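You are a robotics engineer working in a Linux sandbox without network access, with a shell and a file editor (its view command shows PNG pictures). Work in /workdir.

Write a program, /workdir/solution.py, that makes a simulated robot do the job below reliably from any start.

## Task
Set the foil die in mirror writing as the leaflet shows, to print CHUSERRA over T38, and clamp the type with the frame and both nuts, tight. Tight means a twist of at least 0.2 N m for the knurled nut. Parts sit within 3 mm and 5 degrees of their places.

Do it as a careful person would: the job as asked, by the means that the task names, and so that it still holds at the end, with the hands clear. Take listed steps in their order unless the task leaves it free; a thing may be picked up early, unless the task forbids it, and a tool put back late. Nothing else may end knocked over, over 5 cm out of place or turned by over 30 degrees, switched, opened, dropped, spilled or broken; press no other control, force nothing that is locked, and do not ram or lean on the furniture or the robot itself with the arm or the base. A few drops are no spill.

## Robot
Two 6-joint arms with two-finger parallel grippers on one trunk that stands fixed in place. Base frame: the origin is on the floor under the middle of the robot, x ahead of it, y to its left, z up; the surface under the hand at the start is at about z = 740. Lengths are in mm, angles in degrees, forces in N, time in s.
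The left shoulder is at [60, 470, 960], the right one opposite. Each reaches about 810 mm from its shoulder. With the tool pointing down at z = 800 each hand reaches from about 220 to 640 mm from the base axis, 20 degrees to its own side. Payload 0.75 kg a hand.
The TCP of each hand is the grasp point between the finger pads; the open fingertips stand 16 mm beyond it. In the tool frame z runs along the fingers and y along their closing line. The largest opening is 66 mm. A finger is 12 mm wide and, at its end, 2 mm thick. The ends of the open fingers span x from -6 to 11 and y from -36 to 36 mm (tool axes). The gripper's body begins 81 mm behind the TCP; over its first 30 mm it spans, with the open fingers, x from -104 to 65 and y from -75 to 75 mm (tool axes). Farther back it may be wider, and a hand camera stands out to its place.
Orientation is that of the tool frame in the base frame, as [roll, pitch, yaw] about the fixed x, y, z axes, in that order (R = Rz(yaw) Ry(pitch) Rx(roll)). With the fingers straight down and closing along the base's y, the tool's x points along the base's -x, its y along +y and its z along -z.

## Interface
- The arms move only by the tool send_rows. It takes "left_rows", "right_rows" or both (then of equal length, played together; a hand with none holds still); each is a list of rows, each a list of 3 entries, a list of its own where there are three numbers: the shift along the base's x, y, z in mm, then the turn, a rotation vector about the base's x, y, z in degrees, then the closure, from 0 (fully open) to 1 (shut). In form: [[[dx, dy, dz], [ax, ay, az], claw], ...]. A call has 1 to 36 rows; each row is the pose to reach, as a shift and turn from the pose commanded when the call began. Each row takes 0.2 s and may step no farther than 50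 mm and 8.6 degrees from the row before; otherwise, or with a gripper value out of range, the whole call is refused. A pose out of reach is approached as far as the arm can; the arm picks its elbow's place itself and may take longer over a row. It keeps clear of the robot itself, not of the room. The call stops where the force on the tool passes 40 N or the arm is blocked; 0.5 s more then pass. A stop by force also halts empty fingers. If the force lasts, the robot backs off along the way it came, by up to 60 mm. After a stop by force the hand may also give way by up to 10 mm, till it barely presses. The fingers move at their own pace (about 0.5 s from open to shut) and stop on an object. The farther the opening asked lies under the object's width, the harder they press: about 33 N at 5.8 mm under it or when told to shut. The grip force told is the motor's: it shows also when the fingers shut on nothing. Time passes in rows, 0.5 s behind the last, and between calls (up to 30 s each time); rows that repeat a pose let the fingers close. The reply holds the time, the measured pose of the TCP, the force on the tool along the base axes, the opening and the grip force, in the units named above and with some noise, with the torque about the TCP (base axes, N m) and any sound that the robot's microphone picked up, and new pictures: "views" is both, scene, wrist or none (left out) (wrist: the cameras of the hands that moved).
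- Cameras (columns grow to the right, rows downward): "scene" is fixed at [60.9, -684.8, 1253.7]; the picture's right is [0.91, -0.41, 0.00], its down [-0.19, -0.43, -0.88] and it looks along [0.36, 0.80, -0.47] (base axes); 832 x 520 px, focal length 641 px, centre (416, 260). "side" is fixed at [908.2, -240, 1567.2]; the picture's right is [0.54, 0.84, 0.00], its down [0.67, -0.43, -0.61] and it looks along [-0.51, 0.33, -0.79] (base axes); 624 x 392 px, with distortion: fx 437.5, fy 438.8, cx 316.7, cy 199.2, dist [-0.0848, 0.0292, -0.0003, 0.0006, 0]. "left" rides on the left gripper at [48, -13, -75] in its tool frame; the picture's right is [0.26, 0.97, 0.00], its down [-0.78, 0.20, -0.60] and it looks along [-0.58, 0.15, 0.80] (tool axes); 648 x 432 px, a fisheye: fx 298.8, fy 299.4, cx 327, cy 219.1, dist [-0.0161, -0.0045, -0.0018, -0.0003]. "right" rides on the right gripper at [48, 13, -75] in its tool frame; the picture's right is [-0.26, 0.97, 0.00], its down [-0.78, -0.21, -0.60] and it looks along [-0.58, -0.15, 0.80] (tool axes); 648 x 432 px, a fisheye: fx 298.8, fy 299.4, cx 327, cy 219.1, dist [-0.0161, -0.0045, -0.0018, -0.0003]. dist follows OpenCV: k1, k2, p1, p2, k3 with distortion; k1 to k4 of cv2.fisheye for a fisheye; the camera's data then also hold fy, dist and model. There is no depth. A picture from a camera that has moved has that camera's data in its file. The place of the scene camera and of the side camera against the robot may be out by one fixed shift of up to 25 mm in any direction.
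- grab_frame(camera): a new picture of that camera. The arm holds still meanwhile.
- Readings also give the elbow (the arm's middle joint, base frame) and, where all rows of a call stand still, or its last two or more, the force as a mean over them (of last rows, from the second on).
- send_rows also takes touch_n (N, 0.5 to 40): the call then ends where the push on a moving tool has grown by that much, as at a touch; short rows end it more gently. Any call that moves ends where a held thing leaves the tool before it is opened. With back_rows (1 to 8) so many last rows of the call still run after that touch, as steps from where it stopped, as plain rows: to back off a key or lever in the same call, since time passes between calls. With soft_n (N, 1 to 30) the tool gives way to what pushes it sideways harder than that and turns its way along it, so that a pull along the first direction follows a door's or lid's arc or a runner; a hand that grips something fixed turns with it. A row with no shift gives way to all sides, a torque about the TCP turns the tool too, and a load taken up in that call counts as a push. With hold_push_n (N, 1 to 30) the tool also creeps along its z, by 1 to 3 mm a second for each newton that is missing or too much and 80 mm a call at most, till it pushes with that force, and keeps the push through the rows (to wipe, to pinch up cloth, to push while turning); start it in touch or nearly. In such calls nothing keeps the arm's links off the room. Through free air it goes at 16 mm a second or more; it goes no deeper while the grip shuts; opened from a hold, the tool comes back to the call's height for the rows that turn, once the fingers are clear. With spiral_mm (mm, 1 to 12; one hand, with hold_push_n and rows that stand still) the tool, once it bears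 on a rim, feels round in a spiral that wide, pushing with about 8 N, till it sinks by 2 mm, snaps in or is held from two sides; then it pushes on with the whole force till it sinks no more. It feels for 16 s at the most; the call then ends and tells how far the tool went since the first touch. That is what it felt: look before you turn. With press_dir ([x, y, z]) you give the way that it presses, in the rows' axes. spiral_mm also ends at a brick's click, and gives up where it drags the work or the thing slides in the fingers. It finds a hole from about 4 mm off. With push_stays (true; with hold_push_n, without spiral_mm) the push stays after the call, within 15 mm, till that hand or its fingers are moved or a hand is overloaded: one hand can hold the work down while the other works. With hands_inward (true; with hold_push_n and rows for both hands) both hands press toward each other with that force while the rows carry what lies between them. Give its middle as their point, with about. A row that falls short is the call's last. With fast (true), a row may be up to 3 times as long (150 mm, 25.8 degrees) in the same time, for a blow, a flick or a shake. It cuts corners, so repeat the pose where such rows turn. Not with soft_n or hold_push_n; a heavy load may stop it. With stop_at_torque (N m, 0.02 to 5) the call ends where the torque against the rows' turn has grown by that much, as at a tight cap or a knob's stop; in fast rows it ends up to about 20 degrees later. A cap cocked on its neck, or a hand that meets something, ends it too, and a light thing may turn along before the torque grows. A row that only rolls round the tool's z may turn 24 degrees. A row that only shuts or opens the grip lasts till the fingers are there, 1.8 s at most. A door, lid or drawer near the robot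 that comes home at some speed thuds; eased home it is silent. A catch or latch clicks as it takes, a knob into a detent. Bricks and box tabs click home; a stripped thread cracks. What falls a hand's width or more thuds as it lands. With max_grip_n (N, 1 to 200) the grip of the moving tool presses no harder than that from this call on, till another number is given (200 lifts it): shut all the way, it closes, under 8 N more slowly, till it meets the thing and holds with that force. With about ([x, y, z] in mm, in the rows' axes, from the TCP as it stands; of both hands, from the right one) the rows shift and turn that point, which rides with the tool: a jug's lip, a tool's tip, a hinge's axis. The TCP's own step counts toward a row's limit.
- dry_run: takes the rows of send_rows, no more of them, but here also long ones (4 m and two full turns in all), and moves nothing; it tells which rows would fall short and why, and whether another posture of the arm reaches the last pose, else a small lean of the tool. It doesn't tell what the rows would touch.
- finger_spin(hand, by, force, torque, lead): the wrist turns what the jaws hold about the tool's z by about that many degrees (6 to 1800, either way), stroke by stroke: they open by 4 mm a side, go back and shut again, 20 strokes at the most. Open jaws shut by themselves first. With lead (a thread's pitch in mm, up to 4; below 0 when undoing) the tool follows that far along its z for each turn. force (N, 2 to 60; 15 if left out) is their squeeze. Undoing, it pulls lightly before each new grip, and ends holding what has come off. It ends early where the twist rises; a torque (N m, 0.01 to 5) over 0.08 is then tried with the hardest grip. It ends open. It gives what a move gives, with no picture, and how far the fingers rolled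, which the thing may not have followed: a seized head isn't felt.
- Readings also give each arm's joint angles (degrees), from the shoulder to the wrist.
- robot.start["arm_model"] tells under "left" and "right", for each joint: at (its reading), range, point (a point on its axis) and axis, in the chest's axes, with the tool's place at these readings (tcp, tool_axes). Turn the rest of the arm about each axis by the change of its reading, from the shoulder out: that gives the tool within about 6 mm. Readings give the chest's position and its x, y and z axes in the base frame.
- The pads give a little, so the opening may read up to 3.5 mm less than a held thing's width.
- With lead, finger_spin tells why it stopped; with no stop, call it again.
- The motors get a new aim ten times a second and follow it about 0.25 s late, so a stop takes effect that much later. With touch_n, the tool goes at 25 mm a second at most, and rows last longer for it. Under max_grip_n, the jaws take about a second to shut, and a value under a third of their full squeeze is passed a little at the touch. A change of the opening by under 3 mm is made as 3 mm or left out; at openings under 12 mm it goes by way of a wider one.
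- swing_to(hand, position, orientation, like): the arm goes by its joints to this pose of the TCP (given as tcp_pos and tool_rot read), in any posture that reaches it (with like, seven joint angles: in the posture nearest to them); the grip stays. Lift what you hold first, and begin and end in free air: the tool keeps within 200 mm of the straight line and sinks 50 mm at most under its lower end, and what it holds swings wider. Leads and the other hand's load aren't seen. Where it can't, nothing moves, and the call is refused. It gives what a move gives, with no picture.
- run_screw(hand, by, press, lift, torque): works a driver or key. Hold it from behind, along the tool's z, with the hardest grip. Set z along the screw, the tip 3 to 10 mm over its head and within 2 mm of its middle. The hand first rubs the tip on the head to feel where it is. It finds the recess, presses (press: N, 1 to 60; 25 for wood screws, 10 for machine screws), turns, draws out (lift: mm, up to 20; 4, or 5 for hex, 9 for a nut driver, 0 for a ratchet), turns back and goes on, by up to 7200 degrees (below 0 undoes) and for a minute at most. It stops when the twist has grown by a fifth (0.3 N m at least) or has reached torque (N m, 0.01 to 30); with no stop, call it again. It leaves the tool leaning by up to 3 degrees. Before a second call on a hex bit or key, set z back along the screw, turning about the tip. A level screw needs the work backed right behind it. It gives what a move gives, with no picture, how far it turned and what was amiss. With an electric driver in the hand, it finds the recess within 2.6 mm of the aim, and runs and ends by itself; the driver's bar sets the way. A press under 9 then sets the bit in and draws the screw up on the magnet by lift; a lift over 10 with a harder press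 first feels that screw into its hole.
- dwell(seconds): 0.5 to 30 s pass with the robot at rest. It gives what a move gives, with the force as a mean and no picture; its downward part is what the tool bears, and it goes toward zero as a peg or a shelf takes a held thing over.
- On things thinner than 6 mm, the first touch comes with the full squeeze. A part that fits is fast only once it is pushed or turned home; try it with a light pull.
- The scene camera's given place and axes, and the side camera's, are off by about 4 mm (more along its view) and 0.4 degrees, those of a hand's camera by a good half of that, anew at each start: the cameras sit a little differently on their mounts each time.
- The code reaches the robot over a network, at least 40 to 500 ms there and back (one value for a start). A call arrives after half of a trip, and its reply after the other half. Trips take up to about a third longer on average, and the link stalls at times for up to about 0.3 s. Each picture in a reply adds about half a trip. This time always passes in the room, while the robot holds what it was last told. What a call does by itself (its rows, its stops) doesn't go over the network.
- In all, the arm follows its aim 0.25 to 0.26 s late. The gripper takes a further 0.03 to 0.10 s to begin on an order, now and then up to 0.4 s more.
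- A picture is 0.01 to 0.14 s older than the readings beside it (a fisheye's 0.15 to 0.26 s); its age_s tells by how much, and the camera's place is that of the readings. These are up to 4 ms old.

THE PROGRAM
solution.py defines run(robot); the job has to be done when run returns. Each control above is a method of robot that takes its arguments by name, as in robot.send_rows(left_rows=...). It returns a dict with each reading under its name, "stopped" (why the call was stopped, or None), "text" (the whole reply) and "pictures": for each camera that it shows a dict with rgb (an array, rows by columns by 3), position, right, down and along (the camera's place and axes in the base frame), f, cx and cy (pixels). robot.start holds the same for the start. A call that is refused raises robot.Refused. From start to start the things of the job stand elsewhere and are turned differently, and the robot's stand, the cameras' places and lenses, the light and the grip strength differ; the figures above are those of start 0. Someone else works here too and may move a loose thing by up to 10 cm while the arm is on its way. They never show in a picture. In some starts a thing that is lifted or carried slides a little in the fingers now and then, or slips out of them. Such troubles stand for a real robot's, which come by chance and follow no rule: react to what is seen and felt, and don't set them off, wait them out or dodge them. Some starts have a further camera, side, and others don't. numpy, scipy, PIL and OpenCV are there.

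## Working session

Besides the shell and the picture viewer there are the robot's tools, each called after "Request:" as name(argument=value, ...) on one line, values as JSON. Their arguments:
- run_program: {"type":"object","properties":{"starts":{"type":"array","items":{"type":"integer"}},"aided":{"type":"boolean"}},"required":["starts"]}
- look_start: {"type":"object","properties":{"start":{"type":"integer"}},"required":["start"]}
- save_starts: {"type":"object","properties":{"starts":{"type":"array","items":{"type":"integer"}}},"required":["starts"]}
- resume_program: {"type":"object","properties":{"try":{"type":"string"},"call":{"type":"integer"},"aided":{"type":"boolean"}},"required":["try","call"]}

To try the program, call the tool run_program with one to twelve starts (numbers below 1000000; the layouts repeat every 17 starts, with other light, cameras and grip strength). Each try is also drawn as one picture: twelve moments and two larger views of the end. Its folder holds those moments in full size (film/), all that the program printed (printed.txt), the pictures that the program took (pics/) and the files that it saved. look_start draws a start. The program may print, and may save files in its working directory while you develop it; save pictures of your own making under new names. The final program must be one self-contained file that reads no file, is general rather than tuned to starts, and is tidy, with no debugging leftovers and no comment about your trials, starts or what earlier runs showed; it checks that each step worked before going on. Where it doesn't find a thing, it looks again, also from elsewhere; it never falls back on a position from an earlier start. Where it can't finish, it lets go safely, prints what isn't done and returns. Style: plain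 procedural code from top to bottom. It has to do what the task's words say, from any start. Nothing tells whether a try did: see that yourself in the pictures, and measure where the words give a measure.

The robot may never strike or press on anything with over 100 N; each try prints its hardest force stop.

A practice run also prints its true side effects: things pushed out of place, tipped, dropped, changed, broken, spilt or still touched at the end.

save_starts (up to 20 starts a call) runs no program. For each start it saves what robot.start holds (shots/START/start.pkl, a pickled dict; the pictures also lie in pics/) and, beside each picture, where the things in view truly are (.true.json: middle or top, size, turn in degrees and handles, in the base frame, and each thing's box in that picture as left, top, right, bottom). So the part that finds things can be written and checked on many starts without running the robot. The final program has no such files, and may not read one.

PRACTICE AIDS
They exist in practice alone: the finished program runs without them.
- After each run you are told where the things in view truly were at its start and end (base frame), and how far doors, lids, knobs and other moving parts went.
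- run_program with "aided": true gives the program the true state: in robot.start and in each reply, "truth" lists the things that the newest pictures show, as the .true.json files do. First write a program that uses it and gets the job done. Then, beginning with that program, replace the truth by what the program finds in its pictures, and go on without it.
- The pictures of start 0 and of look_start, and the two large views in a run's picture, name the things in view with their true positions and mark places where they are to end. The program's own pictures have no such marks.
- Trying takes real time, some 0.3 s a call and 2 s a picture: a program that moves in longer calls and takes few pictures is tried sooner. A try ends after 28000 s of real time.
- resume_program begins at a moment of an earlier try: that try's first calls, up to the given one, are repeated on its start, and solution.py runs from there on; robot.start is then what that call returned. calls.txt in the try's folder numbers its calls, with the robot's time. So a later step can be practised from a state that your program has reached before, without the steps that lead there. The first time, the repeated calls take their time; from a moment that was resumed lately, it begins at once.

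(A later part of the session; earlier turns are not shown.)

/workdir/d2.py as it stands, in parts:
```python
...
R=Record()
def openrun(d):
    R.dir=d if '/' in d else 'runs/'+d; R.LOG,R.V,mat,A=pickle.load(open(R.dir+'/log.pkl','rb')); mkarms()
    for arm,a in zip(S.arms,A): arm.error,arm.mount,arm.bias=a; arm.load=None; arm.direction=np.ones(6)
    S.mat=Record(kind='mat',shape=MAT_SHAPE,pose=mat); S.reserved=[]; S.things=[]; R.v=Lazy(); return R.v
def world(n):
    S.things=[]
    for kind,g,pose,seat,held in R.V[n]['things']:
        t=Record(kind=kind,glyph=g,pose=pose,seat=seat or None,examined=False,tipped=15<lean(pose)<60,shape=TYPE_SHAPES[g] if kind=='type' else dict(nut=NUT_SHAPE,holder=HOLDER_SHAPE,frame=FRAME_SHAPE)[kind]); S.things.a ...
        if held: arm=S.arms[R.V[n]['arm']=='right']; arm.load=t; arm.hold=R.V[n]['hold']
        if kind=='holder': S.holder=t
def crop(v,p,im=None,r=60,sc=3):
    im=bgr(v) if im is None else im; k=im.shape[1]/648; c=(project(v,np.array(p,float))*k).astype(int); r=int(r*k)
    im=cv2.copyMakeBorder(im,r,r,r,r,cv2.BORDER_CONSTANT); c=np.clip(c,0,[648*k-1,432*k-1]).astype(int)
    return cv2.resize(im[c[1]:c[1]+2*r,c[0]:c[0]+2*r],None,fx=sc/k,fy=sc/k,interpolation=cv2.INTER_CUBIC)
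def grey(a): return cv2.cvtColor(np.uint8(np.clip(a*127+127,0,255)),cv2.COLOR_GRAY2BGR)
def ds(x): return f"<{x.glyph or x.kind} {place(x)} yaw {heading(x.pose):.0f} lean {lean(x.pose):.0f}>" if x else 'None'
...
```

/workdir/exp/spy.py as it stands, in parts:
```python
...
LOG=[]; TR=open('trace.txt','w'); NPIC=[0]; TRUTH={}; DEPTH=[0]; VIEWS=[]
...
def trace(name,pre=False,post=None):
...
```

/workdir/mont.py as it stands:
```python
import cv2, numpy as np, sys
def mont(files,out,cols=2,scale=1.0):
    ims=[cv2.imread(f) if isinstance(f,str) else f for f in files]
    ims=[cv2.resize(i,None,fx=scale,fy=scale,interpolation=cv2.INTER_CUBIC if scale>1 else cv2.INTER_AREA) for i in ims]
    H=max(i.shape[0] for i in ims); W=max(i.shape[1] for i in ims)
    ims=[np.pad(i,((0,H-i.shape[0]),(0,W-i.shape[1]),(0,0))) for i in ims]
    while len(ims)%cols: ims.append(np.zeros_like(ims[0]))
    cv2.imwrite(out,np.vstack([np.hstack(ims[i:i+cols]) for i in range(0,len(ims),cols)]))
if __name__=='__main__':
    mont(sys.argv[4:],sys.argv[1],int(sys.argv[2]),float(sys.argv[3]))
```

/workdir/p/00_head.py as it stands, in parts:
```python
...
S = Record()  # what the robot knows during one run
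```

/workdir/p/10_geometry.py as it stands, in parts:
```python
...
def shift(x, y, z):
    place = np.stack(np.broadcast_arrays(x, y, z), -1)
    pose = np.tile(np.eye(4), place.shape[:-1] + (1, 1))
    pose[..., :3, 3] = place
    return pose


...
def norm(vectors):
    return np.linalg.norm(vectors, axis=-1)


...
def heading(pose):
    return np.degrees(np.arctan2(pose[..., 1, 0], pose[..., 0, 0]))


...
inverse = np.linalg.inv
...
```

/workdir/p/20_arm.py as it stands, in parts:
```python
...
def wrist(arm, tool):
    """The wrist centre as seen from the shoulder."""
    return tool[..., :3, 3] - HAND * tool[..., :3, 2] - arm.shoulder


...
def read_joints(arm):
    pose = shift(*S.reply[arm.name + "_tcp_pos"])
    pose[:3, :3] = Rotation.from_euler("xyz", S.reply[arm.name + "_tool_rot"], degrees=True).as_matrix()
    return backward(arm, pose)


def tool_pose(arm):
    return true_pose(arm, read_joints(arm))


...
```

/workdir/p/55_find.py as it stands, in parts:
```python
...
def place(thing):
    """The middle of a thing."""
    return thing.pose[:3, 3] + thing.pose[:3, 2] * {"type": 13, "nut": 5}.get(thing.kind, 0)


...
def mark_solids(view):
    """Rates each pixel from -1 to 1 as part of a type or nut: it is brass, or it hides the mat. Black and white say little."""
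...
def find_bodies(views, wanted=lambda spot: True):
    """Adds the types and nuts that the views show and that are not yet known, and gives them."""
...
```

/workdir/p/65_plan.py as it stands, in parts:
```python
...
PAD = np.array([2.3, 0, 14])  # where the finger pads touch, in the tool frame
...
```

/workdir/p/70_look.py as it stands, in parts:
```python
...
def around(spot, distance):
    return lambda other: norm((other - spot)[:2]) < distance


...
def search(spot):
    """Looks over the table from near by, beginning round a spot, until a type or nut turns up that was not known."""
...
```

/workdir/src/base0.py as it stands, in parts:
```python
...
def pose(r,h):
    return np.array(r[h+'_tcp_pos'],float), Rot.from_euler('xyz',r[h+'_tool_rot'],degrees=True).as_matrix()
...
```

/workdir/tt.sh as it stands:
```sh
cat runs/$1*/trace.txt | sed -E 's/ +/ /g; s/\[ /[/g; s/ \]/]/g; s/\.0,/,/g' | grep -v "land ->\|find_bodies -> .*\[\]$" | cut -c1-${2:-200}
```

View /workdir/v/a.png

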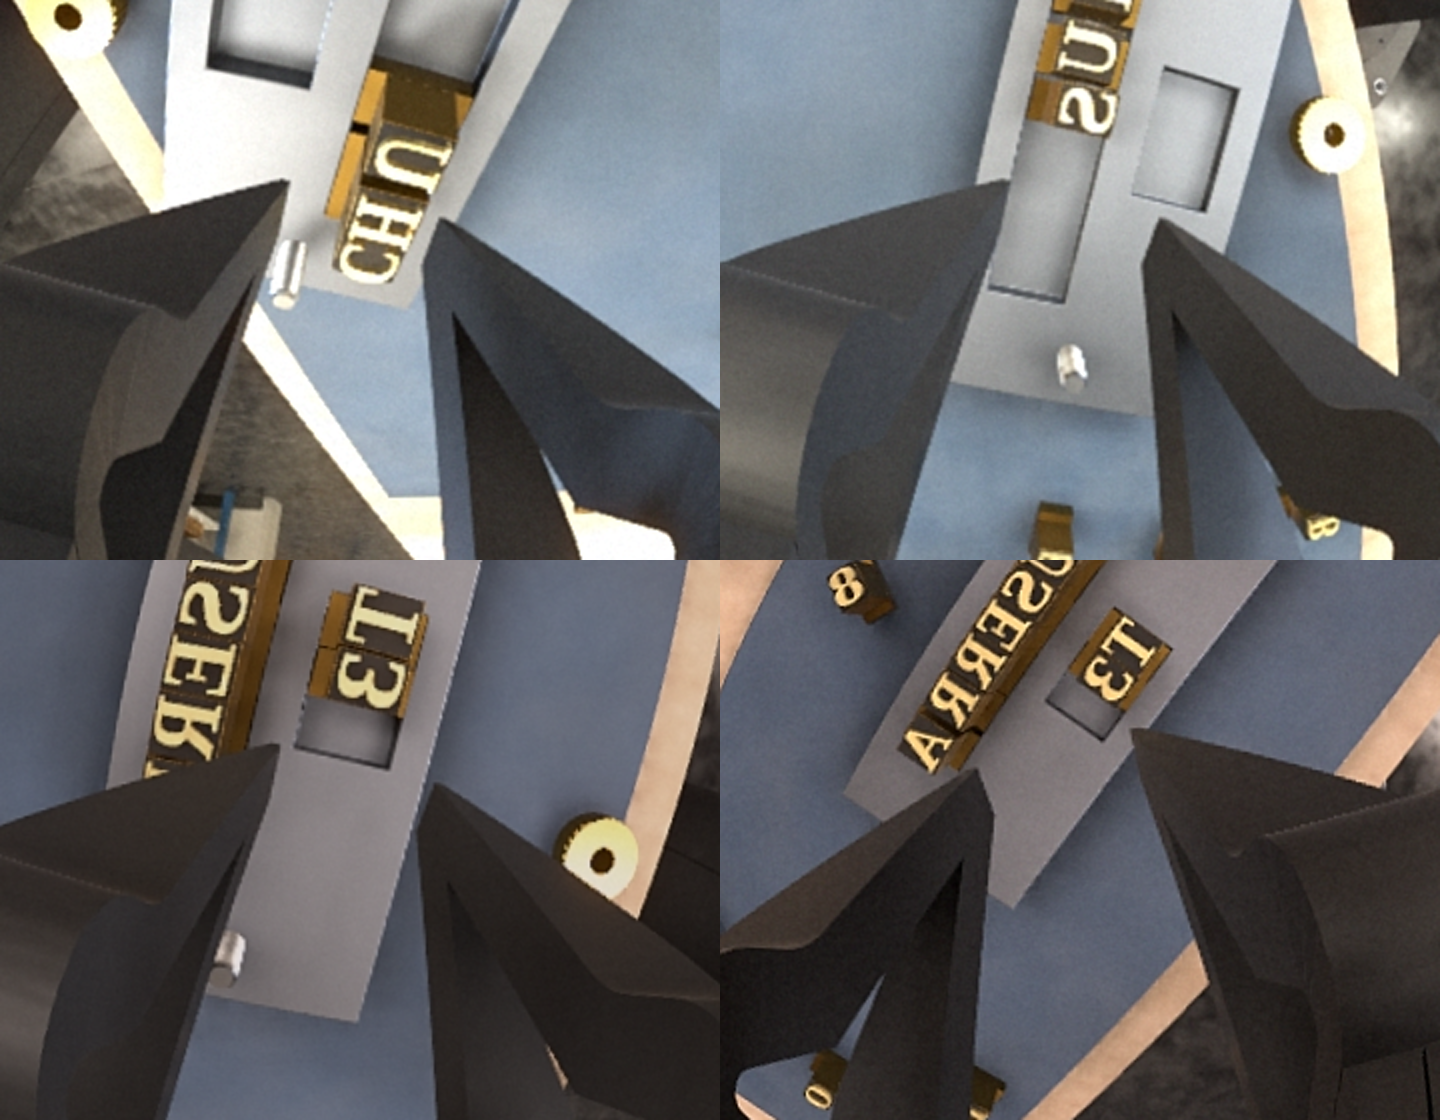

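```bash
cd /workdir; cat > tins.py <<'E'
import sys,re,glob
for f in sys.argv[1:]:
    out=[];cur=None;plan=''
    for l in open(f'runs/{f}/trace.txt'):
        l=re.sub(' +',' ',l).replace('[ ','[').replace(' ]',']')
        if 'plan_move ->' in l: plan=l.split('plan(')[-1].split(')')[0] if 'plan(' in l else ''
        m=re.search(r'seat_type (\w+) seat type (.) (\d)',l)
        if m: cur=[f'{l.split()[0]} {m[2]}{m[3]} {m[1][0]}',plan.split()[3] if plan else '']; out.append(cur)
        elif cur is not None:
            if 'see_load' in l: cur.append('h'+l.split('hold ')[1].split(']')[0]+']')
            elif 'in_holder' in l:
                s=l.split('-> ')[1].strip()
                if s!=cur[-1]: cur.append(s)
            elif 'see_type' in l: cur.append(' '.join(l.split('-> ')[1].split()[1:3])); cur=None
            elif 'STOPPED' in l: cur.append('STOP')
            elif '=====' in l: cur=None
    print('==',f)
    for c in out[:16]: print(' '.join(c))
E
python3 tins.py 023_start{1,2,4,6,11}
```

```text
== 023_start1
92 C0 r th10 h[-1. -0.4 30.8] [42.8 17.5 12.7] [51.2 17.6 13.2] True 0.1
109 H0 l th30 h[-7.3 0.1 30.4] [27.2 17.8 13.2] [36.3 17.7 13.5] True 0.3
140 U0 r th20 h[-4.4 -0.3 32.7] [10.9 17.8 12.8] [21.2 17.7 13.3] True 0.8
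157 S0 l th30 h[13. 0. 28.4] [-1.9 18.5 14.3] [7.2 18.5 14.3] True 1.4
175 E0 l th20 h[9.4 -0. 30.5] [-15.2 18. 14.2] [-5. 17.8 14.1] True 3.1
189 R0 l th20 h[-4.1 -0. 32.] [-30.8 18.2 12.1] [-20.4 18.6 13.7] True 1.5
208 R0 r th30 h[-6.8 0.1 30.4] [-44.1 17.5 13.] [-34.3 17.7 12.7] True 1.2
239 A0 l th20 h[10.5 -0.3 29.9] [-48.1 18. 14.4] [-50.5 17.2 14.4] True 0.9
260 T0 r th0 h[1.7 0.1 33.4] [5.7 -17.9 13.3] [13.6 -18.1 13.8] True -0.2
279 30 l th20 h[8.8 0. 29.6] [-8.6 -18. 13.5] [0.9 -17.6 15.] True -0.3
296 80 r th10 h[5.2 0.2 32.1] [-13.6 -18.2 16.2]
303 81 r th10 h[5.2 0.3 32.1] [-14. -18.3 16.]
314 82 r th10 h[5.3 0.2 32.] [-13. -18.4 15.8] [-13.3 -18.5 13.8] True 0.8
== 023_start2
203 C0 r th30 h[12.4 0. 28.5] [42.8 18.3 13.2] [50.1 18.2 13.1] [50.7 18.2 12.8] True 0.0
233 H0 r th30 h[10.2 0.1 29.7] [25.7 16.9 14.4] [35.5 16.3 14.4] True 0.7
253 U0 r th20 h[8.4 0.1 31.2] [10.9 17.3 14.3] [21. 16.9 15.8] True 1.6
== 023_start4
48 C0 l th0 h[2.9 -0.1 32.3] [42.7 18. 13.2] [51.2 18.3 14.] True -0.2
63 H0 l th0 h[2.6 -0.2 32.7] [27. 17.6 12.7] [36.2 17.9 12.9] True 0.5
78 U0 r th20 h[9.1 -0.1 30.7] [11.2 17.6 13.8] [20.9 17.7 14.3] True 1.0
99 S0 l th0 h[3.3 -0.2 32.6] [-3.7 18. 13.4] [7.3 18.1 13.5] True 1.7
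134 E0 l th0 h[2.1 -0.3 31.5] [-17.2 18.6 14.2] [-7.5 18.8 14.4] True 0.3
150 R0 l th0 h[1.4 -0.1 30.8] [-31.3 17.5 14.5] [-19.8 18.3 14.3] True 1.6
166 R0 l th0 h[3. 0.1 31.5] [-45.6 18.5 13.8] [-35.1 18.4 13.7] True 0.6
184 A0 r th0 h[2.9 -0.1 31.8] [-48.2 17.8 13.9] [-51.7 18.8 14.1] True 0.1
226 T0 r th20 h[-4.8 0.1 33.2] [3. -18.2 12.5] [13.9 -21.9 19.5] False 0.8
253 30 l th0 h[2.8 -0.1 32.] [-9.8 -17.9 13.4] [-0.5 -17.8 16.] True 0.3
288 80 l th0 h[3.3 0.2 32.7] [-11. -18.3 13.7] [-11.2 -18.2 13.8] True 2.9
== 023_start6
114 C0 r th10 h[5.4 0.1 32.] [43. 17.9 14.1] [51. 17.8 14.4] True -1.3
150 H0 r th10 h[5.1 -0. 32.6] [27.8 17.8 14.1] [36.3 17.6 14.] True 0.0
170 U0 r th20 h[7.3 0.1 30.6] [10.9 17.8 14.2] [19.8 17.6 14.1] True -0.1
203 S0 l th20 h[-7.1 0. 31.] [-2.5 18.5 14.1] [6. 18.2 13.9] True 2.4
224 E0 l th20 h[-4. 0.3 30.6] [-15.1 18.5 14.1] [-6. 18.5 14.7] True 1.8
253 R0 r th30 h[10.5 -0.2 29.7] [-30.6 17.6 13.9] [-22.2 17.4 15.4] [-21.8 17.5 16.3] [-21.8 17.5 16.9] True -1.9
271 R0 r th30 h[11.5 -0. 30.1] [-45. 17.5 14.] [-36.3 17.3 14.1] True -0.8
305 A0 r th30 h[-6.5 0.1 31.5] [-49.6 17.8 13.3] [-49.6 17.9 12.7] True 0.8
323 T0 r th10 h[5. -0.2 31.5] [4.6 -17.7 13.3] [12.6 -17.7 16.4] True -0.3
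345 30 l th10 h[4.3 -0.2 31.6] [-10.3 -17.9 14.2] [-1.4 -17.8 14.] [0.3 -17.7 14.3] True 1.1
363 80 r th20 h[9.9 -0.1 32.5] [-13.6 -18.1 17.2]
375 81 r th20 h[9.9 -0.1 32.4] [-13.7 -18. 18.]
387 82 r th20 h[10. -0.1 32.3] [-13.3 -18. 17.8]
397 83 r th20 h[12.1 -0. 35.] [-11.5 -18.3 17.6] h[10.5 -0.1 35.3]
431 80 r th20 h[8.7 0. 31.6] [-13.9 -18.2 19.5]
439 81 r th20 h[8.6 0. 31.6] [-14.5 -18.5 19.7]
== 023_start11
132 C0 r th20 h[8.5 0.1 30.2] [42.5 17.9 13.8] [50.6 18.5 13.7] True -0.3
148 H0 l th10 h[4.8 0.1 30.5] [28. 17.8 13.4] [35.9 18. 13.3] True 0.2
167 U0 l th10 h[4.8 -0.3 31.5] [11.2 18.4 13.9] [20.6 18.3 13.9] True 1.0
180 S0 l th10 h[5.6 -0. 30.9] [-2.1 18.1 14.1] [6.7 18.2 14.6] True 0.9
195 E0 r th0 h[1.6 -0. 32.3] [-16.8 17.7 13.9] [-5.4 18.3 14.] True 2.4
213 R0 l th20 h[8.2 -0.1 33.8] [-30. 17.6 13.9] [-22.1 17.5 14.3] [-21.2 17.6 15.1] True -0.8
262 R0 l th20 h[8.9 -0.2 30.7] [-46.3 17.7 14.] [-35. 17.9 13.9] True 1.0
277 A0 r th0 h[2.5 0. 32.1] [-48.2 18.2 14.9] [-49.7 18.3 15.2] True 1.6
297 T0 r th30 h[11. -0.1 29.4] [2.8 -17.5 13.7] [12.1 -16.9 13.8] True -0.2
317 30 l th10 h[5.1 0.1 31.8] [-10.6 -17.8 13.8] [-0.5 -17.7 14.] True -0.2
332 80 r th20 h[-3.6 -0.1 30.1] [-13.1 -18.1 14.] [-13.9 -17.4 14.4] True 0.2
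```

```bash
cd /workdir; cat > t1.py <<'E'
from d2 import *
openrun('023_start4')
arm=S.arms[1]
world(62)
H=S.holder.pose; hold=shift(-4.8,0.1,33.2)
for i in range(228,240):
    k,kw,r=R.LOG[i]
    S.reply=r
    q=read_joints(arm)
    rows=kw.get('right_rows')
    T=inverse(H)@tool_pose(arm)
    print(i,k,len(rows),np.round(rows[-1][0],1),np.round(rows[-1][1],1),'q',np.round(q,2),'pad',np.round((T@shift(*PAD))[:3,3],1),'F',r['right_force'],r['right_wrist_torque'],r['right_grip_width'],'span',round(norm(wrist(arm,tool_pose(arm)))))
k,kw,r=R.LOG[237]
for row in kw['right_rows']: print(np.round(row[0],1),np.round(row[1],1))
print(arm.bias)
E
python3 t1.py; head -30 dev.py
```

```text
228 send_rows 16 [  4.   22.9 -13.8] [-0.1  0.3 -0.3] q [ 53.43  50.46  56.89   9.01  52.4  140.63] pad [  6.  -16.6  68.6] F [-3.9, -4.6, 2.4] [-0.15, 0.09, 0.03] 15.0 span 558
229 send_rows 15 [-0.  -0.5 -0.6] [-0.1 -0.   0.3] q [ 53.21  50.29  57.35   9.66  52.56 139.51] pad [  3.8 -15.6  67.6] F [-0.7, -0.5, 3.5] [-0.34, 0.15, 0.04] 15.0 span 557
230 send_rows 15 [ 0.4  0.7 -0. ] [-0.  -0.2 -0.1] q [ 53.21  50.77  56.48   9.19  53.09 140.  ] pad [  4.2 -17.4  67. ] F [-8.7, -12.6, 3.0] [-0.36, 0.17, 0.05] 15.0 span 559
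231 send_rows 15 [-0.6  0.5  0.3] [ 0.1 -0.2  0. ] q [ 53.49  50.43  57.24   9.08  52.32 140.12] pad [  5.3 -15.1  67. ] F [-9.3, -13.7, 2.2] [0.01, 0.09, 0.02] 15.0 span 557
232 send_rows 15 [ 0.8 -0.2  0.4] [ 0.  0. -0.] q [ 53.39  50.32  56.88   9.24  52.38 139.94] pad [  6.5 -16.7  70.4] F [2.2, 3.8, 4.3] [-0.41, 0.17, 0.06] 15.0 span 558
233 send_rows 15 [-0.1 -0.8 -1.7] [-0.2  0.1 -0. ] q [ 53.5   50.69  57.03   8.91  52.68 140.27] pad [  4.4 -14.8  64.8] F [-9.2, -11.9, 2.3] [-0.39, 0.14, 0.08] 15.0 span 558
234 send_rows 11 [  1.3   0.5 -21.4] [ 0.2 -0.1 -0.1] q [ 53.51  52.33  57.89   9.59  49.38 139.45] pad [  7.1 -15.5  45.9] F [2.5, 3.9, 3.9] [-0.4, 0.18, 0.12] 15.0 span 556
235 send_rows 20 [ -4.    0.2 -11.1] [ 0.   0.1 -0.2] q [ 53.46  52.87  59.3    9.38  47.33 139.75] pad [  4.3 -15.9  33.8] F [-0.6, -3.5, 3.4] [0.19, -0.08, -0.06] 15.0 span 553
236 send_rows 8 [ 7.6 -0.8  1. ] [0.  7.1 0.5] q [ 51.34  56.94  50.96  15.48  56.73 136.22] pad [  4.  -17.5  32.8] F [-16.6, -19.1, 2.1] [0.21, -0.32, -0.02] 15.0 span 569
237 send_rows 15 [-0.9 10.8  2.7] [-0.1 -0.1  0.1] q [ 51.62  59.12  45.35  15.23  59.59 137.65] pad [ 14.7 -21.1  39.8] F [-15.0, -21.9, 5.0] [0.27, -0.23, -0.09] 15.0 span 579
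238 send_rows 2 [0. 0. 0.] [0. 0. 0.] q [ 51.66  58.99  45.35  15.29  59.77 137.69] pad [ 14.9 -20.4  41.1] F [-12.5, -16.9, 0.4] [0.32, -0.22, -0.1] 26.0 span 579
239 send_rows 16 [  5.9 -21.9  67.7] [ 2.4 -1.9 -0.2] q [ 50.19  50.76  53.92  15.99  59.6  135.69] pad [ -7.5 -20.6  79.9] F [16.6, 21.5, -3.8] [-0.29, 0.1, 0.06] 26.0 span 564
[-0.  -0.   0.4] [0. 0. 0.]
[-0.  -0.   1.3] [0. 0. 0.]
[ 3.4  4.3 26.9] [ 1.7 -1.4  0. ]
[ 3.4  4.2 27.3] [ 1.7 -1.4  0. ]
[ 3.4  4.5 27.3] [ 1.8 -1.4  0. ]
[-0.1  1.1  2.5] [ 0.   0.1 -0.1]
[0.5 1.7 2.4] [-0.2 -0.1 -0.1]
[-0.8  4.   2.4] [-0.1 -0.1  0.1]
[-0.8  5.6  2.5] [-0.1 -0.1  0.1]
[-0.9  7.1  2.6] [-0.1 -0.1  0.1]
[-0.9  8.6  2.6] [-0.1 -0.1  0.1]
[-0.9  9.8  2.7] [-0.1 -0.1  0.1]
[-0.9 10.5  2.7] [-0.1 -0.1  0.1]
[-0.9 10.8  2.7] [-0.1 -0.1  0.1]
[-0.9 10.8  2.7] [-0.1 -0.1  0.1]
[[-0.02  0.   -0.28  0.02  0.1  -0.27]
 [-0.05  0.15  0.2   0.11 -0.    0.19]]
import glob,pickle,sys,time,json,os
import mont
exec(compile(''.join(open(f).read() for f in sorted(glob.glob('p/*.py'))),'solution','exec'))
np.set_printoptions(precision=2,suppress=True,linewidth=170)
DATA={int(f.split('start')[1].split('/')[0]):f for f in sorted(glob.glob('runs/01[23]_start*/log.pkl'))}
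def mkarms():
    S.arms=[Record(name=n,side=s,shoulder=np.array([60,470*s,960.]),error=np.zeros(9),trim=np.zeros(6),direction=np.zeros(6),closure=0.,aim=np.zeros(6)) for n,s in(('left',1),('right',-1))]
def load(st):
    start,LOG=pickle.load(open(DATA[st],'rb')); mkarms(); S.reply=start; V=[]; T={}
    for arm in S.arms:
        arm.mount=inverse(tool_pose(arm))@given_pose(start['pictures'][arm.name]); arm.mat_colour=(0,0); V.append(new_view(arm,10)); V[-1].phase=0; V[-1].truth=start['truth']
    parks=0
    for k,kw,b,r in LOG:
        S.reply=r
        for arm in S.arms:
            if arm.name in r.get('pictures',{}): V.append(new_view(arm,10)); V[-1].phase=1 if parks<2 else 2 if parks<4 else 3; V[-1].truth=r['truth']
            if k=='send_rows' and arm.name+'_rows' in kw and 'views' not in kw and norm(np.array(r[arm.name+'_tcp_pos'])-[300,330*arm.side,960])<8: parks+=1
    return V
def truths(V):
    T={}
    for v in V:
        for t in v.truth: T[(t['name'],tuple(t['centre']))]=t
    return list(T.values())
def bgr(v): return np.ascontiguousarray(v.rgb[...,::-1])
NAMES={'three':'3','eight':'8','six':'6'}
def tthing(t):
    n=t['name']; c=t['centre']; P=shift(c[0],c[1],t['foot_top_z'][0])@turn(Z,t['yaw'])
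    if n=='type board': return Record(kind='mat',shape=MAT_SHAPE,pose=shift(c[0],c[1],MAT)@turn(Z,t['yaw']+90),t=t,glyph=None)
    if n=='type holder': return Record(kind='holder',shape=HOLDER_SHAPE,pose=P,t=t,glyph=None)
    if n=='clamp frame': return Record(kind='frame',shape=FRAME_SHAPE,pose=P,t=t,glyph=None)
```

```bash
cd /workdir; bash tt.sh 023_start2 | grep -v "see_holder\|in_holder" | awk 'NR<=12' | cut -c1-900;  bash tt.sh 023_start2 | awk '/===== setting type S/,0' | grep -v "see_holder" | tail -50 | cut -c1-170
```

```text
 34 106 locate <holder [0. 0. 20.] yaw 0.0 lean 0> [v0 v2 v4 v5 v6 v7 v8 v9 v10 v11 v12 v13 v14 v15 v1 v3 v16 v17 v18 v19 v20 v21 v22 v23 v24 v25 v26 v27]
 34 106 find_plate -> True <holder [580.4 18.8 768.] yaw 70.6 lean 0 |holder d[0.4 -2.2 0.] yaw 70 tilt 0> (6s)
 34 106 locate <frame [0. 0. 4.] yaw 0.0 lean 0> [v0 v2 v4 v5 v6 v7 v8 v9 v10 v11 v12 v13 v14 v15 v1 v3 v16 v17 v18 v19 v20 v21 v22 v23 v24 v25 v26 v27]
 34 106 find_plate -> True <frame [677.2 302.8 749.9] yaw -88.7 lean 9 |frame d[1.2 -3.2 0.9] yaw -89 tilt 10> (8s)
 34 106 find_bodies -> [v25 v26 v27][<type [404.2 156.7 747.] yaw 149.9 lean 90 |R d[0.2 -2.3 -0.] yaw -169 tilt 90> <type [493.9 -316.3 747.] yaw -75.4 lean 90 |8 d[0.9 -1.3 1.] yaw -13 tilt 90> <H [
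 34 106 examine [493.6 -315.4 747.]
 37 123 find_bodies -> [v28 v29 v30][<type [492.9 -317.2 746.8] yaw -1.2 lean 90 |8 d[-0.1 -2.2 0.8] yaw -13 tilt 90>] 
 37 123 examine [405.2 156.8 747.]
 41 144 find_bodies -> [v31 v32 v33][<type [404.4 157.9 746.7] yaw 172.5 lean 90 |R d[0.4 -1.1 -0.3] yaw -169 tilt 90>] 
 41 144 examine [556.2 364. 756.]
 45 168 find_bodies -> [v34 v35 v36][<type [556.3 360.7 754.] yaw 16.6 lean 0 |S d[1.3 -5.3 -3.] yaw 15 tilt 21>] 
 45 168 ===== bringing the holder within reach
 326 1178 find_bodies -> [v110 v111][] 
 329 1198 find_bodies -> [v112 v113][] 
 331 1211 find_bodies -> [v114 v115][] 
 334 1224 find_bodies -> [v116 v117][] 
 339 1246 find_bodies -> [v118 v119][] 
 341 1255 find_bodies -> [v120 v121][] 
 344 1271 find_bodies -> [v122 v123][] 
 349 1293 find_bodies -> [v124 v125][] 
 349 1293 find_bodies raises error("OpenCV(4.12.0) :-1: error: (-5:Bad argument) in function 'GaussianBlur'\n> Overload resolution failed:\n> - src is not a numpy array, 
 349 1293 search raises error("OpenCV(4.12.0) :-1: error: (-5:Bad argument) in function 'GaussianBlur'\n> Overload resolution failed:\n> - src is not a numpy array, neith
 349 1293 find_again raises error("OpenCV(4.12.0) :-1: error: (-5:Bad argument) in function 'GaussianBlur'\n> Overload resolution failed:\n> - src is not a numpy array, n
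 349 1293 pick raises error("OpenCV(4.12.0) :-1: error: (-5:Bad argument) in function 'GaussianBlur'\n> Overload resolution failed:\n> - src is not a numpy array, neither
 349 1293 advance raises error("OpenCV(4.12.0) :-1: error: (-5:Bad argument) in function 'GaussianBlur'\n> Overload resolution failed:\n> - src is not a numpy array, neit
 349 1293 n):
 ~~~~^^^^^^^^^^^^^
 File "solution.py", line 2073, in g
 try: r=f(*a,**k)
 ~^^^^^^^^
 File "solution.py", line 1437, in pick
 find_again(thing)
 ~~~~~~~~~~^^^^^^^
 File "solution.py", line 2073, in g
 try: r=f(*a,**k)
 ~^^^^^^^^
 File "solution.py", line 1410, in find_again
 search(np.r_[spot[:2], MAT + 10])
 ~~~~~~^^^^^^^^^^^^^^^^^^^^^^^^^^^
 File "solution.py", line 2073, in g
 try: r=f(*a,**k)
 ~^^^^^^^^
 File "solution.py", line 1370, in search
 if clear_up(list(close_views(centre + 40 * UP, 2)), around(centre, 130)):
 ~~~~~~~~^^^^^^^^^^^^^^^^^^^^^^^^^^^^^^^^^^^^^^^^^^^^^^^^^^^^^^^^^^^^^
 File "solution.py", line 1356, in clear_up
 doubtful = [place(body) for body in find_bodies(views, wanted) if not standing(body) or body.kind == "type" and not body.glyph]
 ~~~~~~~~~~~^^^^^^^^^^^^^^^
 File "solution.py", line 2073, in g
 try: r=f(*a,**k)
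 ~^^^^^^^^
 File "solution.py", line 886, in find_bodies
 for spot in filter(wanted, brass_spots(views)):
 ~~~~~~~~~~~^^^^^^^
 File "solution.py", line 867, in brass_spots
 brass = cv2.GaussianBlur(brass * (weights > 0.1) - np.float32(weights <= 0.1), (0, 0), 2)
cv2.error: OpenCV(4.12.0) :-1: error: (-5:Bad argument) in function 'GaussianBlur'
> Overload resolution failed:
> - src is not a numpy array, neither a scalar
> - Expected Ptr<cv::UMat> for argument 'src'
```

```bash
cd /workdir; bash tt.sh 023_start2 | awk '/===== setting type S/,0' | head -30 | cut -c1-200; cat > t1.py <<'E'
from d2 import *
import re
V=openrun('023_start2')
tr=open('runs/023_start2/trace.txt').read().split('setting type S')[1]
ns=[34,35,36]+[int(x) for x in re.findall(r'v(\d+)',tr)[:5]]
print(ns, S.mat.pose[:3,3], heading(S.mat.pose))
ims=[crop(V[n],[555,366,757],r=45,sc=4) for n in ns]
cv2.imwrite('v/a.png',np.vstack([np.hstack(ims[:4]),np.hstack(ims[4:8])]))
print([t for t in R.V[34]['truth'] if t['name'].startswith('letter S') or ' s ' in t['name'].lower()])
E
python3 t1.py
```

```text
 262 885 ===== setting type S
 262 885 advance <type [492.9 -317.2 746.8] yaw -1.2 lean 90 |8 d[-0.1 -2.2 0.8] yaw -13 tilt 90> None
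 262 885 plan_move -> plan(right w16 j26.0 th50 tw0 put) 
 263 895 still_there -> True v77 <type [493.3 -317. 746.8] yaw -32.8 lean 90 |8 d[0.3 -2. 0.8] yaw -13 tilt 90> 
 263 895 find_bodies -> [v77][] 
 269 914 pick -> True width 15.0 (18s)
 269 914 put_down right plan(right w16 j26.0 th50 tw0 put)
 271 923 see_load -> v78 <type [541.1 -278.6 798.2] yaw 90.0 lean 6 |8 d[1.1 0.4 -1.8] yaw -90 tilt 7> hold [14.9 -0.9 29.1] 
 271 923 find_bodies -> [v78][] 
 275 934 still_there -> True v79 <type [542.5 -261.7 762.] yaw 90.1 lean 0 |8 d[0.5 -1.7 -0.] yaw -90 tilt 0> 
 275 934 find_again <type [542.5 -261.7 762.] yaw 90.1 lean 0 |8 d[0.5 -1.7 -0.] yaw -90 tilt 0>
 275 934 examine [542.5 -261.7 761.]
 279 952 find_bodies -> [v80 v81 v82][<8 [543. -262.1 762.1] yaw -89.8 lean 0 |8 d[1. -2.1 0.1] yaw -90 tilt 0>] 
 279 952 advance <type [404.4 157.9 746.7] yaw 172.5 lean 90 |R d[0.4 -1.1 -0.3] yaw -169 tilt 90> None
 279 952 plan_move -> plan(left w16 j26.0 th50 tw0 put) 
 283 970 still_there -> True v83 <type [404.4 157.7 746.7] yaw -140.6 lean 90 |R d[0.4 -1.3 -0.3] yaw -169 tilt 90> 
 283 970 find_bodies -> [v83][] 
 283 970 examine [386.2 158. 755.]
 286 989 find_bodies -> [v84 v85 v86][<type [404.6 157.9 746.9] yaw -178.7 lean 90 |R d[0.6 -1.1 -0.1] yaw -169 tilt 90>] 
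 292 1012 pick -> True width 15.0 (40s)
 292 1012 put_down left plan(left w16 j26.0 th50 tw0 put)
 294 1024 see_load -> v87 <type [570.4 160.1 801.9] yaw 30.2 lean 6 |R d[-1.6 -3.9 0.9] yaw -150 tilt 8> hold [16.4 -0.3 25.1] 
 294 1024 find_bodies -> [v87][<type [626.3 206.4 758.5] yaw 16.0 lean 102>] 
 295 1027 see_load -> v88 <type [571.9 161.5 801.8] yaw 30.1 lean 7 |R d[-2.1 -3.5 0.8] yaw -150 tilt 9> hold [16.3 -0.4 25.2] 
 295 1027 find_bodies -> [v88][] 
 299 1039 still_there -> True v89 <type [592.8 172.3 762.] yaw 30.4 lean 0 |R d[-0.2 -2.7 0.] yaw -150 tilt 0> 
 299 1039 find_again <type [592.8 172.3 762.] yaw 30.4 lean 0 |R d[-0.2 -2.7 0.] yaw -150 tilt 0>
 299 1039 examine [592.8 172.3 761.]
 304 1064 find_bodies -> [v90 v91 v92][<R [593.1 172.1 761.9] yaw -150.2 lean 0 |R d[0.1 -2.9 -0.1] yaw -150 tilt 0>] 
 304 1064 examine [626. 207.3 758.7]
[34, 35, 36, 77, 77, 78, 78, 79] [542.22  27.98 748.  ] 0.0017096390149796041
[{'name': 'letter s type', 'centre': [555.0, 366.0, 757.0], 'size': [12.0, 24.0, 28.0], 'yaw': 15.0, 'tilt': 21, 'foot_top_z': [740.0, 774.0]}]
```

View /workdir/v/a.png

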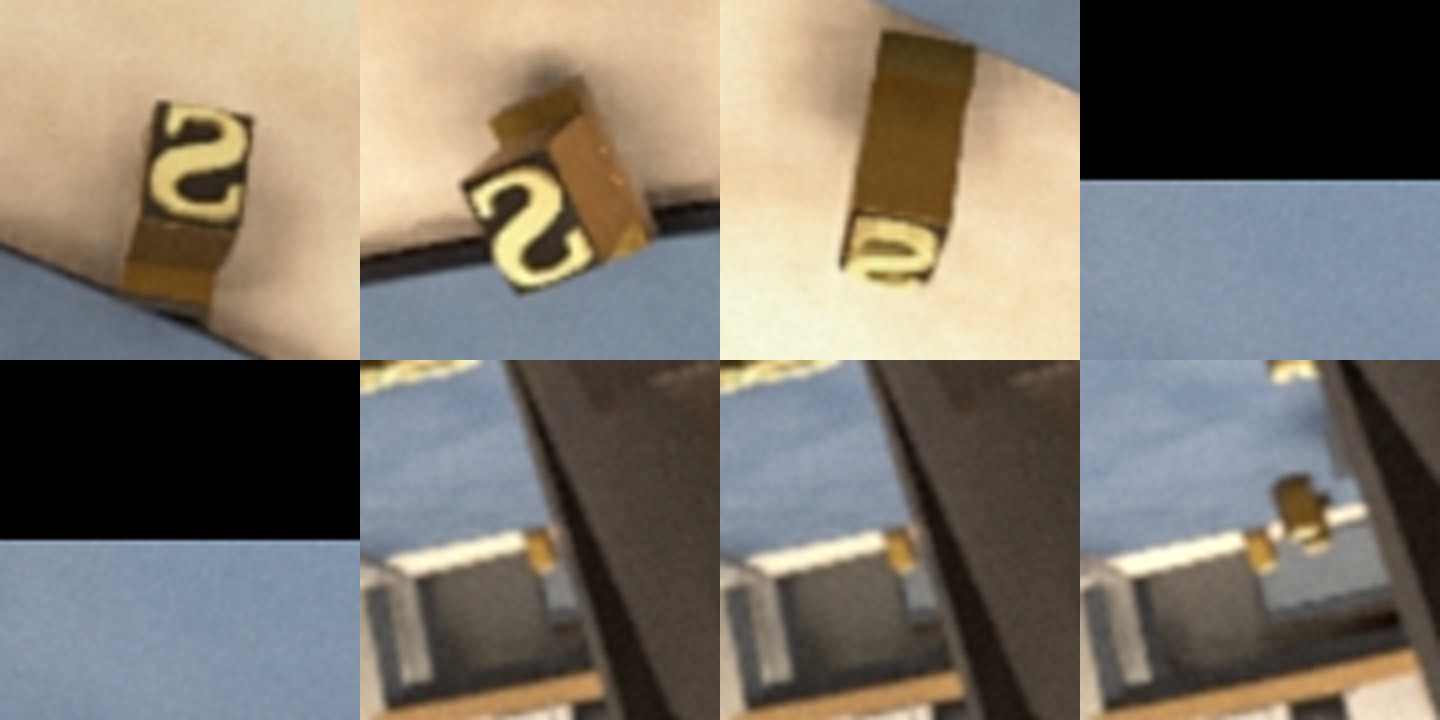

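```bash
cd /workdir; bash tt.sh 023_start2 | awk '/===== setting type S/,0' | sed -n 30,42p | cut -c1-200; cat > t1.py <<'E'
from d2 import *
import re
V=openrun('023_start2')
world(34); S.things=[t for t in S.things if norm(place(t)[:2]-[555,366])>20]
vs=[V[34],V[35],V[36]]
for v in vs: mark_solids(v)
_s=settle
def settle(b,v):
    a=ds(b); r=_s(b,v); print('  settle',a,'->',ds(b),round(r,2),b.tipped,round(b.cover,2)); return r
import dev; dev.settle=settle
print(ds(find_bodies(vs,around(np.array([555,366,750]),35))[0]))
ims=[crop(V[n],[626,206,757],r=60,sc=3) for n in (87,88,93,94)]+[grey(v.solid) for v in vs]
ims=ims[:4]+[crop(v,[555,366,757],im,r=60,sc=3) for v,im in zip(vs,ims[4:])]+[crop(V[95],[626,206,757],r=60,sc=3)]
cv2.imwrite('v/a.png',np.vstack([np.hstack(ims[:4]),np.hstack(ims[4:8])]))
E
python3 t1.py
```

```text
 304 1064 examine [626. 207.3 758.7]
 308 1084 find_bodies -> [v93 v94 v95][] 
 308 1084 advance <type [404.6 157.9 746.9] yaw -178.7 lean 90> None
 308 1084 plan_move -> plan(left w16 j26.0 th50 tw0 put) 
 310 1094 still_there -> False v96 <type [405.8 157.5 746.9] yaw 175.6 lean 90> 
 310 1094 find_again <type [405.8 157.5 746.9] yaw 175.6 lean 90>
 310 1094 examine [406.8 157.5 746.9]
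 313 1112 find_bodies -> [v97 v98 v99][] 
 313 1112 search [406.8 157.5 758.]
 315 1123 find_bodies -> [v100 v101][] 
 317 1130 find_bodies -> [v102 v103][] 
 319 1141 find_bodies -> [v104 v105][] 
 321 1155 find_bodies -> [v106 v107][] 
  settle <type [555.92 364.09 755.35] yaw 15 lean 12> -> <type [556.23 360.98 752.97] yaw 16 lean 0> 0.37 False 0.67
  settle <type [555.4  365.37 753.  ] yaw 18 lean 0> -> <type [555.21 365.3  753.01] yaw 20 lean 0> 0.4 0 0.59
  settle <type [555.27 365.96 750.73] yaw 16 lean 102> -> <type [555.1  365.46 750.73] yaw 17 lean 102> 0.41 0 0.52
  settle <type [556.23 360.98 752.97] yaw 16 lean 0> -> <type [556.35 360.65 752.95] yaw 17 lean 0> 0.35 False 0.67
<type [556.35 360.65 752.95] yaw 17 lean 0>
```

View /workdir/v/a.png

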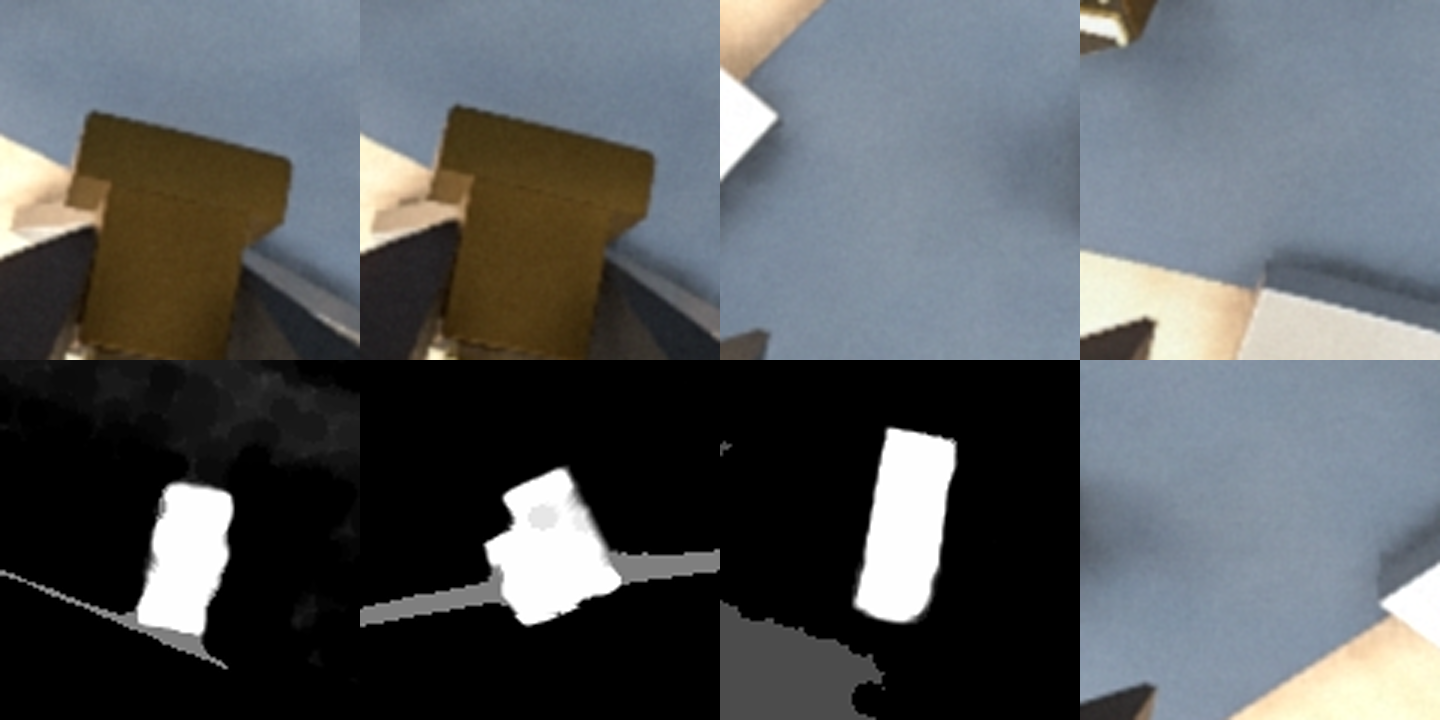

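```bash
cd /workdir; grep -n "=====" runs/023_start6/trace.txt | cut -c1-70 | tr '\n' ';' | sed -E 's/ +/ /g; s/=====//g'; echo; grep -B6 -A8 "STOPPED" runs/023_start{6,9}/trace.txt | sed -E 's/runs.023_//; s/.trace.txt//; s/ +/ /g' | cut -c1-210
```

```text
8: 37 134  bringing the holder within reach;45: 107 367  setting type C;61: 127 441  setting type H;87: 163 579  setting type U;103: 181 648  setting type S;129: 217 782  setting type E;145: 234 849  setting type R;173: 265 969  setting type R;189: 284 1045  setting type A;215: 316 1173  setting type T;231: 336 1248  setting type 3;248: 355 1320  setting type 8;557: 821 3129  lining up the type;730: 941 3586  putting on the frame;755: 973 3706  putting on the first nut;770: 989 3768  putting on the second nut;795:1021 3889  tightening the first nut;830:1211 4178  tightening the second nut;863:1383 4439  tightening the first nut;870:1397 4471  tightening the second nut;877:1421 4515  tightening the first nut;884:1438 4558  tightening the second nut;
start6- 539 2005 plan_move -> plan(right w16 j26.0 th20 tw0 SEAT) 
start6- 542 2017 still_there -> True v115 <8 [519.4 -67.7 762. ] yaw -148.9 lean 0 |8 d[-0.6 1.3 -0. ] yaw -150 tilt 0> 
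start6- 542 2017 find_bodies -> [v115][] 
start6- 544 2026 land -> miss [-0.6 0.3 0.1] (4s)
start6- 547 2034 pick -> True width 14.9 (16s)
start6- 547 2034 seat_type right seat type 8 0
start6: 548 2034 STOPPED stopped in row 10 (right hand): the held thing left the tool; the commanded pose is now the measured one
start6- 548 2037 seat_type raises Mishap('stopped in row 10 (right hand): the held thing left the tool; the commanded pose is now the measured one')
start6- 548 2037 advance raises Mishap('stopped in row 10 (right hand): the held thing left the tool; the commanded pose is now the measured one')
start6- 548 2037 recover
start6- 551 2042 find_again <8 [448.4 14.8 761.9] yaw -114.3 lean 5 |E d[-15.6 -1.2 -13.1] yaw -104 tilt 0>
start6- 551 2042 examine [448.5 14.8 760.9]
start6- 555 2064 find_bodies -> [v116 v117 v118][] 
start6- 555 2064 search [448.5 14.8 758. ]
start6- 558 2080 find_bodies -> [v119 v120][] 
--
start6- 660 2494 find_plate -> True <holder [443.6 16.6 768. ] yaw -104.0 lean 0 |holder d[-1.4 0.6 -0. ] yaw -104 tilt 0> 
start6- 660 2494 advance <8 [516.8 -43.5 762. ] yaw 180.0 lean 0 |8 d[-0.2 1.5 -0. ] yaw 180 tilt 0> seat type 8
start6- 660 2494 plan_move -> plan(right w16 j26.0 th20 tw0 SEAT) 
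start6- 663 2506 still_there -> True v148 <8 [516.6 -43.6 761.9] yaw 179.5 lean 0 |8 d[-0.4 1.4 -0.1] yaw 180 tilt 0> 
start6- 663 2506 find_bodies -> [v148][] 
start6- 664 2511 land -> miss [ 0.4 -0.5 -0. ] (2s)
start6: 667 2516 STOPPED stopped in row 11 (right hand): the held thing left the tool; the commanded pose is now the measured one
start6- 667 2519 pick raises Mishap('stopped in row 11 (right hand): the held thing left the tool; the commanded pose is now the measured one')
start6- 667 2519 advance raises Mishap('stopped in row 11 (right hand): the held thing left the tool; the commanded pose is now the measured one')
start6- 667 2519 recover
start6- 670 2526 find_again <8 [514.7 -46.7 762. ] yaw 179.4 lean 1>
start6- 670 2526 examine [514.7 -46.7 761. ]
start6- 673 2546 find_bodies -> [v149 v150 v151][<type [489. -45.2 754.8] yaw -179.5 lean 90 |8 d[-1. 0.8 0.8] yaw -72 tilt 90>] 
start6- 673 2546 find_again <holder [443.6 16.6 768. ] yaw -104.0 lean 0 |holder d[-1.4 0.6 -0. ] yaw -104 tilt 0>
start6- 677 2568 locate <holder [443.6 16.6 768. ] yaw -104.0 lean 0 |holder d[-1.4 0.6 -0. ] yaw -104 tilt 0> [v152 v153 v154]
start6- 677 2568 find_plate -> True <holder [443.7 16.6 768. ] yaw -104.0 lean 0 |holder d[-1.3 0.6 -0. ] yaw -104 tilt 0> 
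start6- 677 2568 advance <type [489. -45.2 754.8] yaw -179.5 lean 90 |8 d[-1. 0.8 0.8] yaw -72 tilt 90> None
start6- 677 2568 plan_move -> plan(right w16 j28.0 th90 tw15 put) (4s)
start6- 680 2584 still_there -> True v155 <type [488.8 -45.3 754.8] yaw -173.4 lean 90 |8 d[-1.2 0.7 0.8] yaw -72 tilt 90> 
start6- 680 2584 find_bodies -> [v155][] 
start6- 684 2601 land -> miss [ 0. -0.5 0.3] (8s)
start6: 687 2605 STOPPED stopped in row 7 (right hand): the held thing left the tool; the commanded pose is now the measured one
start6- 687 2608 pick raises Mishap('stopped in row 7 (right hand): the held thing left the tool; the commanded pose is now the measured one')
start6- 687 2608 advance raises Mishap('stopped in row 7 (right hand): the held thing left the tool; the commanded pose is now the measured one')
start6- 687 2608 recover
start6- 690 2614 find_again <type [490.9 -42.7 747.9] yaw 76.8 lean 90 |8 d[ 1.9 -5.7 -6.1] yaw -71 tilt 90>
start6- 690 2614 examine [491.8 -42.9 747.9]
start6- 695 2642 find_bodies -> [v156 v157 v158][<type [488.1 -35.9 754.9] yaw -175.1 lean 90 |8 d[-0.9 1.1 0.9] yaw -71 tilt 90>] 
start6- 695 2642 find_again <holder [443.7 16.6 768. ] yaw -104.0 lean 0 |holder d[-1.3 0.6 -0. ] yaw -104 tilt 0>
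start6- 699 2664 locate <holder [443.7 16.6 768. ] yaw -104.0 lean 0 |holder d[-1.3 0.6 -0. ] yaw -104 tilt 0> [v159 v160 v161]
--
start6- 871 3316 see_holder -> v196 <holder [443.3 17.1 765.7] yaw -103.7 lean 0 |holder d[-1.7 1.1 -2.3] yaw -104 tilt 0> s0.99 
start6- 871 3316 see_type -> 8 True 0.2 v196 
start6- 871 3316 slide_type <E [461.8 17.2 772.7] yaw -103.7 lean 0 |E d[-2.2 1.2 -2.3] yaw -104 tilt 0>
start6- 873 3327 see_holder -> v197 <holder [443.6 16.3 766.3] yaw -104.0 lean 0 |holder d[-1.4 0.3 -1.7] yaw -104 tilt 0> s0.95 
start6- 873 3327 see_type -> E True 2.8 v197 
start6- 879 3352 land -> miss [ 0.4 -0.2 -0.1] (12s)
start6: 882 3356 STOPPED stopped in row 4 (left hand): the force on the tool passed its limit at 40 N (the readings are from after the stop); the commanded pose is now the measured one
start6- 882 3358 slide_type raises Mishap('stopped in row 4 (left hand): the force on the tool passed its limit at 40 N (the readings are from after the stop); the commanded pose is now the measured one')
start6- 882 3358 recover
start6- 885 3364 find_again <holder [443.6 16.3 766.3] yaw -104.0 lean 0 |holder d[-1.4 0.3 -1.7] yaw -104 tilt 0>
start6- 889 3384 locate <holder [443.6 16.3 766.3] yaw -104.0 lean 0 |holder d[-1.4 0.3 -1.7] yaw -104 tilt 0> [v198 v199 v200]
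start6- 889 3384 find_plate -> True <holder [443.8 17.1 768. ] yaw -104.3 lean 0 |holder d[-1.2 1.1 -0. ] yaw -104 tilt 0> 
start6- 896 3416 see_holder -> v201 <holder [444.5 16.9 767.3] yaw -103.4 lean 0 |holder d[-0.5 0.9 -0.7] yaw -104 tilt 0> s0.92 
start6- 896 3416 see_type -> H True 0.5 v201 
start6- 896 3416 see_holder -> v203 <holder [443.8 16.3 766.5] yaw -103.6 lean 0 |holder d[-1.2 0.3 -1.5] yaw -104 tilt 0> s1.00 
--
start9- 65 251 find_bodies -> [v38][] 
start9- 69 264 still_there -> True v39 <E [467.5 273.8 762. ] yaw -29.4 lean 0 |E d[0.5 0.8 0. ] yaw -30 tilt 0> 
start9- 69 264 drag 0 [-25.8 15.3 0. ]
start9- 72 274 see_holder -> v40 <holder [486.5 80.9 767.2] yaw -89.9 lean 0 |holder d[-0.5 0.9 -0.8] yaw -90 tilt 0> s0.70 
start9- 72 274 find_bodies -> [v40][] 
start9- 73 279 land -> miss [-0.3 -0.5 -0.3] (3s)
start9: 77 286 STOPPED stopped in row 10 (right hand): the force on the tool passed its limit at 40 N (the readings are from after the stop); the commanded pose is now the measured one
start9- 77 289 drag raises Mishap('stopped in row 10 (right hand): the force on the tool passed its limit at 40 N (the readings are from after the stop); the commanded pose is now the measured one')
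start9- 77 289 recover
start9- 80 295 find_again <holder [486.5 80.9 767.2] yaw -89.9 lean 0 |holder d[ 7.5 -1.1 -0.8] yaw -95 tilt 0>
start9- 84 315 locate <holder [486.5 80.9 767.2] yaw -89.9 lean 0 |holder d[ 7.5 -1.1 -0.8] yaw -95 tilt 0> [v41 v42 v43]
start9- 84 315 find_plate -> True <holder [480. 82.4 768. ] yaw -95.3 lean 0 |holder d[1. 0.4 0. ] yaw -95 tilt 0> 
start9- 84 315 drag 0 [-24.4 17.4 -0. ]
start9- 86 320 see_holder -> v44 <holder [480.8 81.5 769.1] yaw -94.8 lean 0 |holder d[ 1.8 -0.5 1.1] yaw -95 tilt 0> s0.94 
start9- 86 320 find_bodies -> [v44][] 
```

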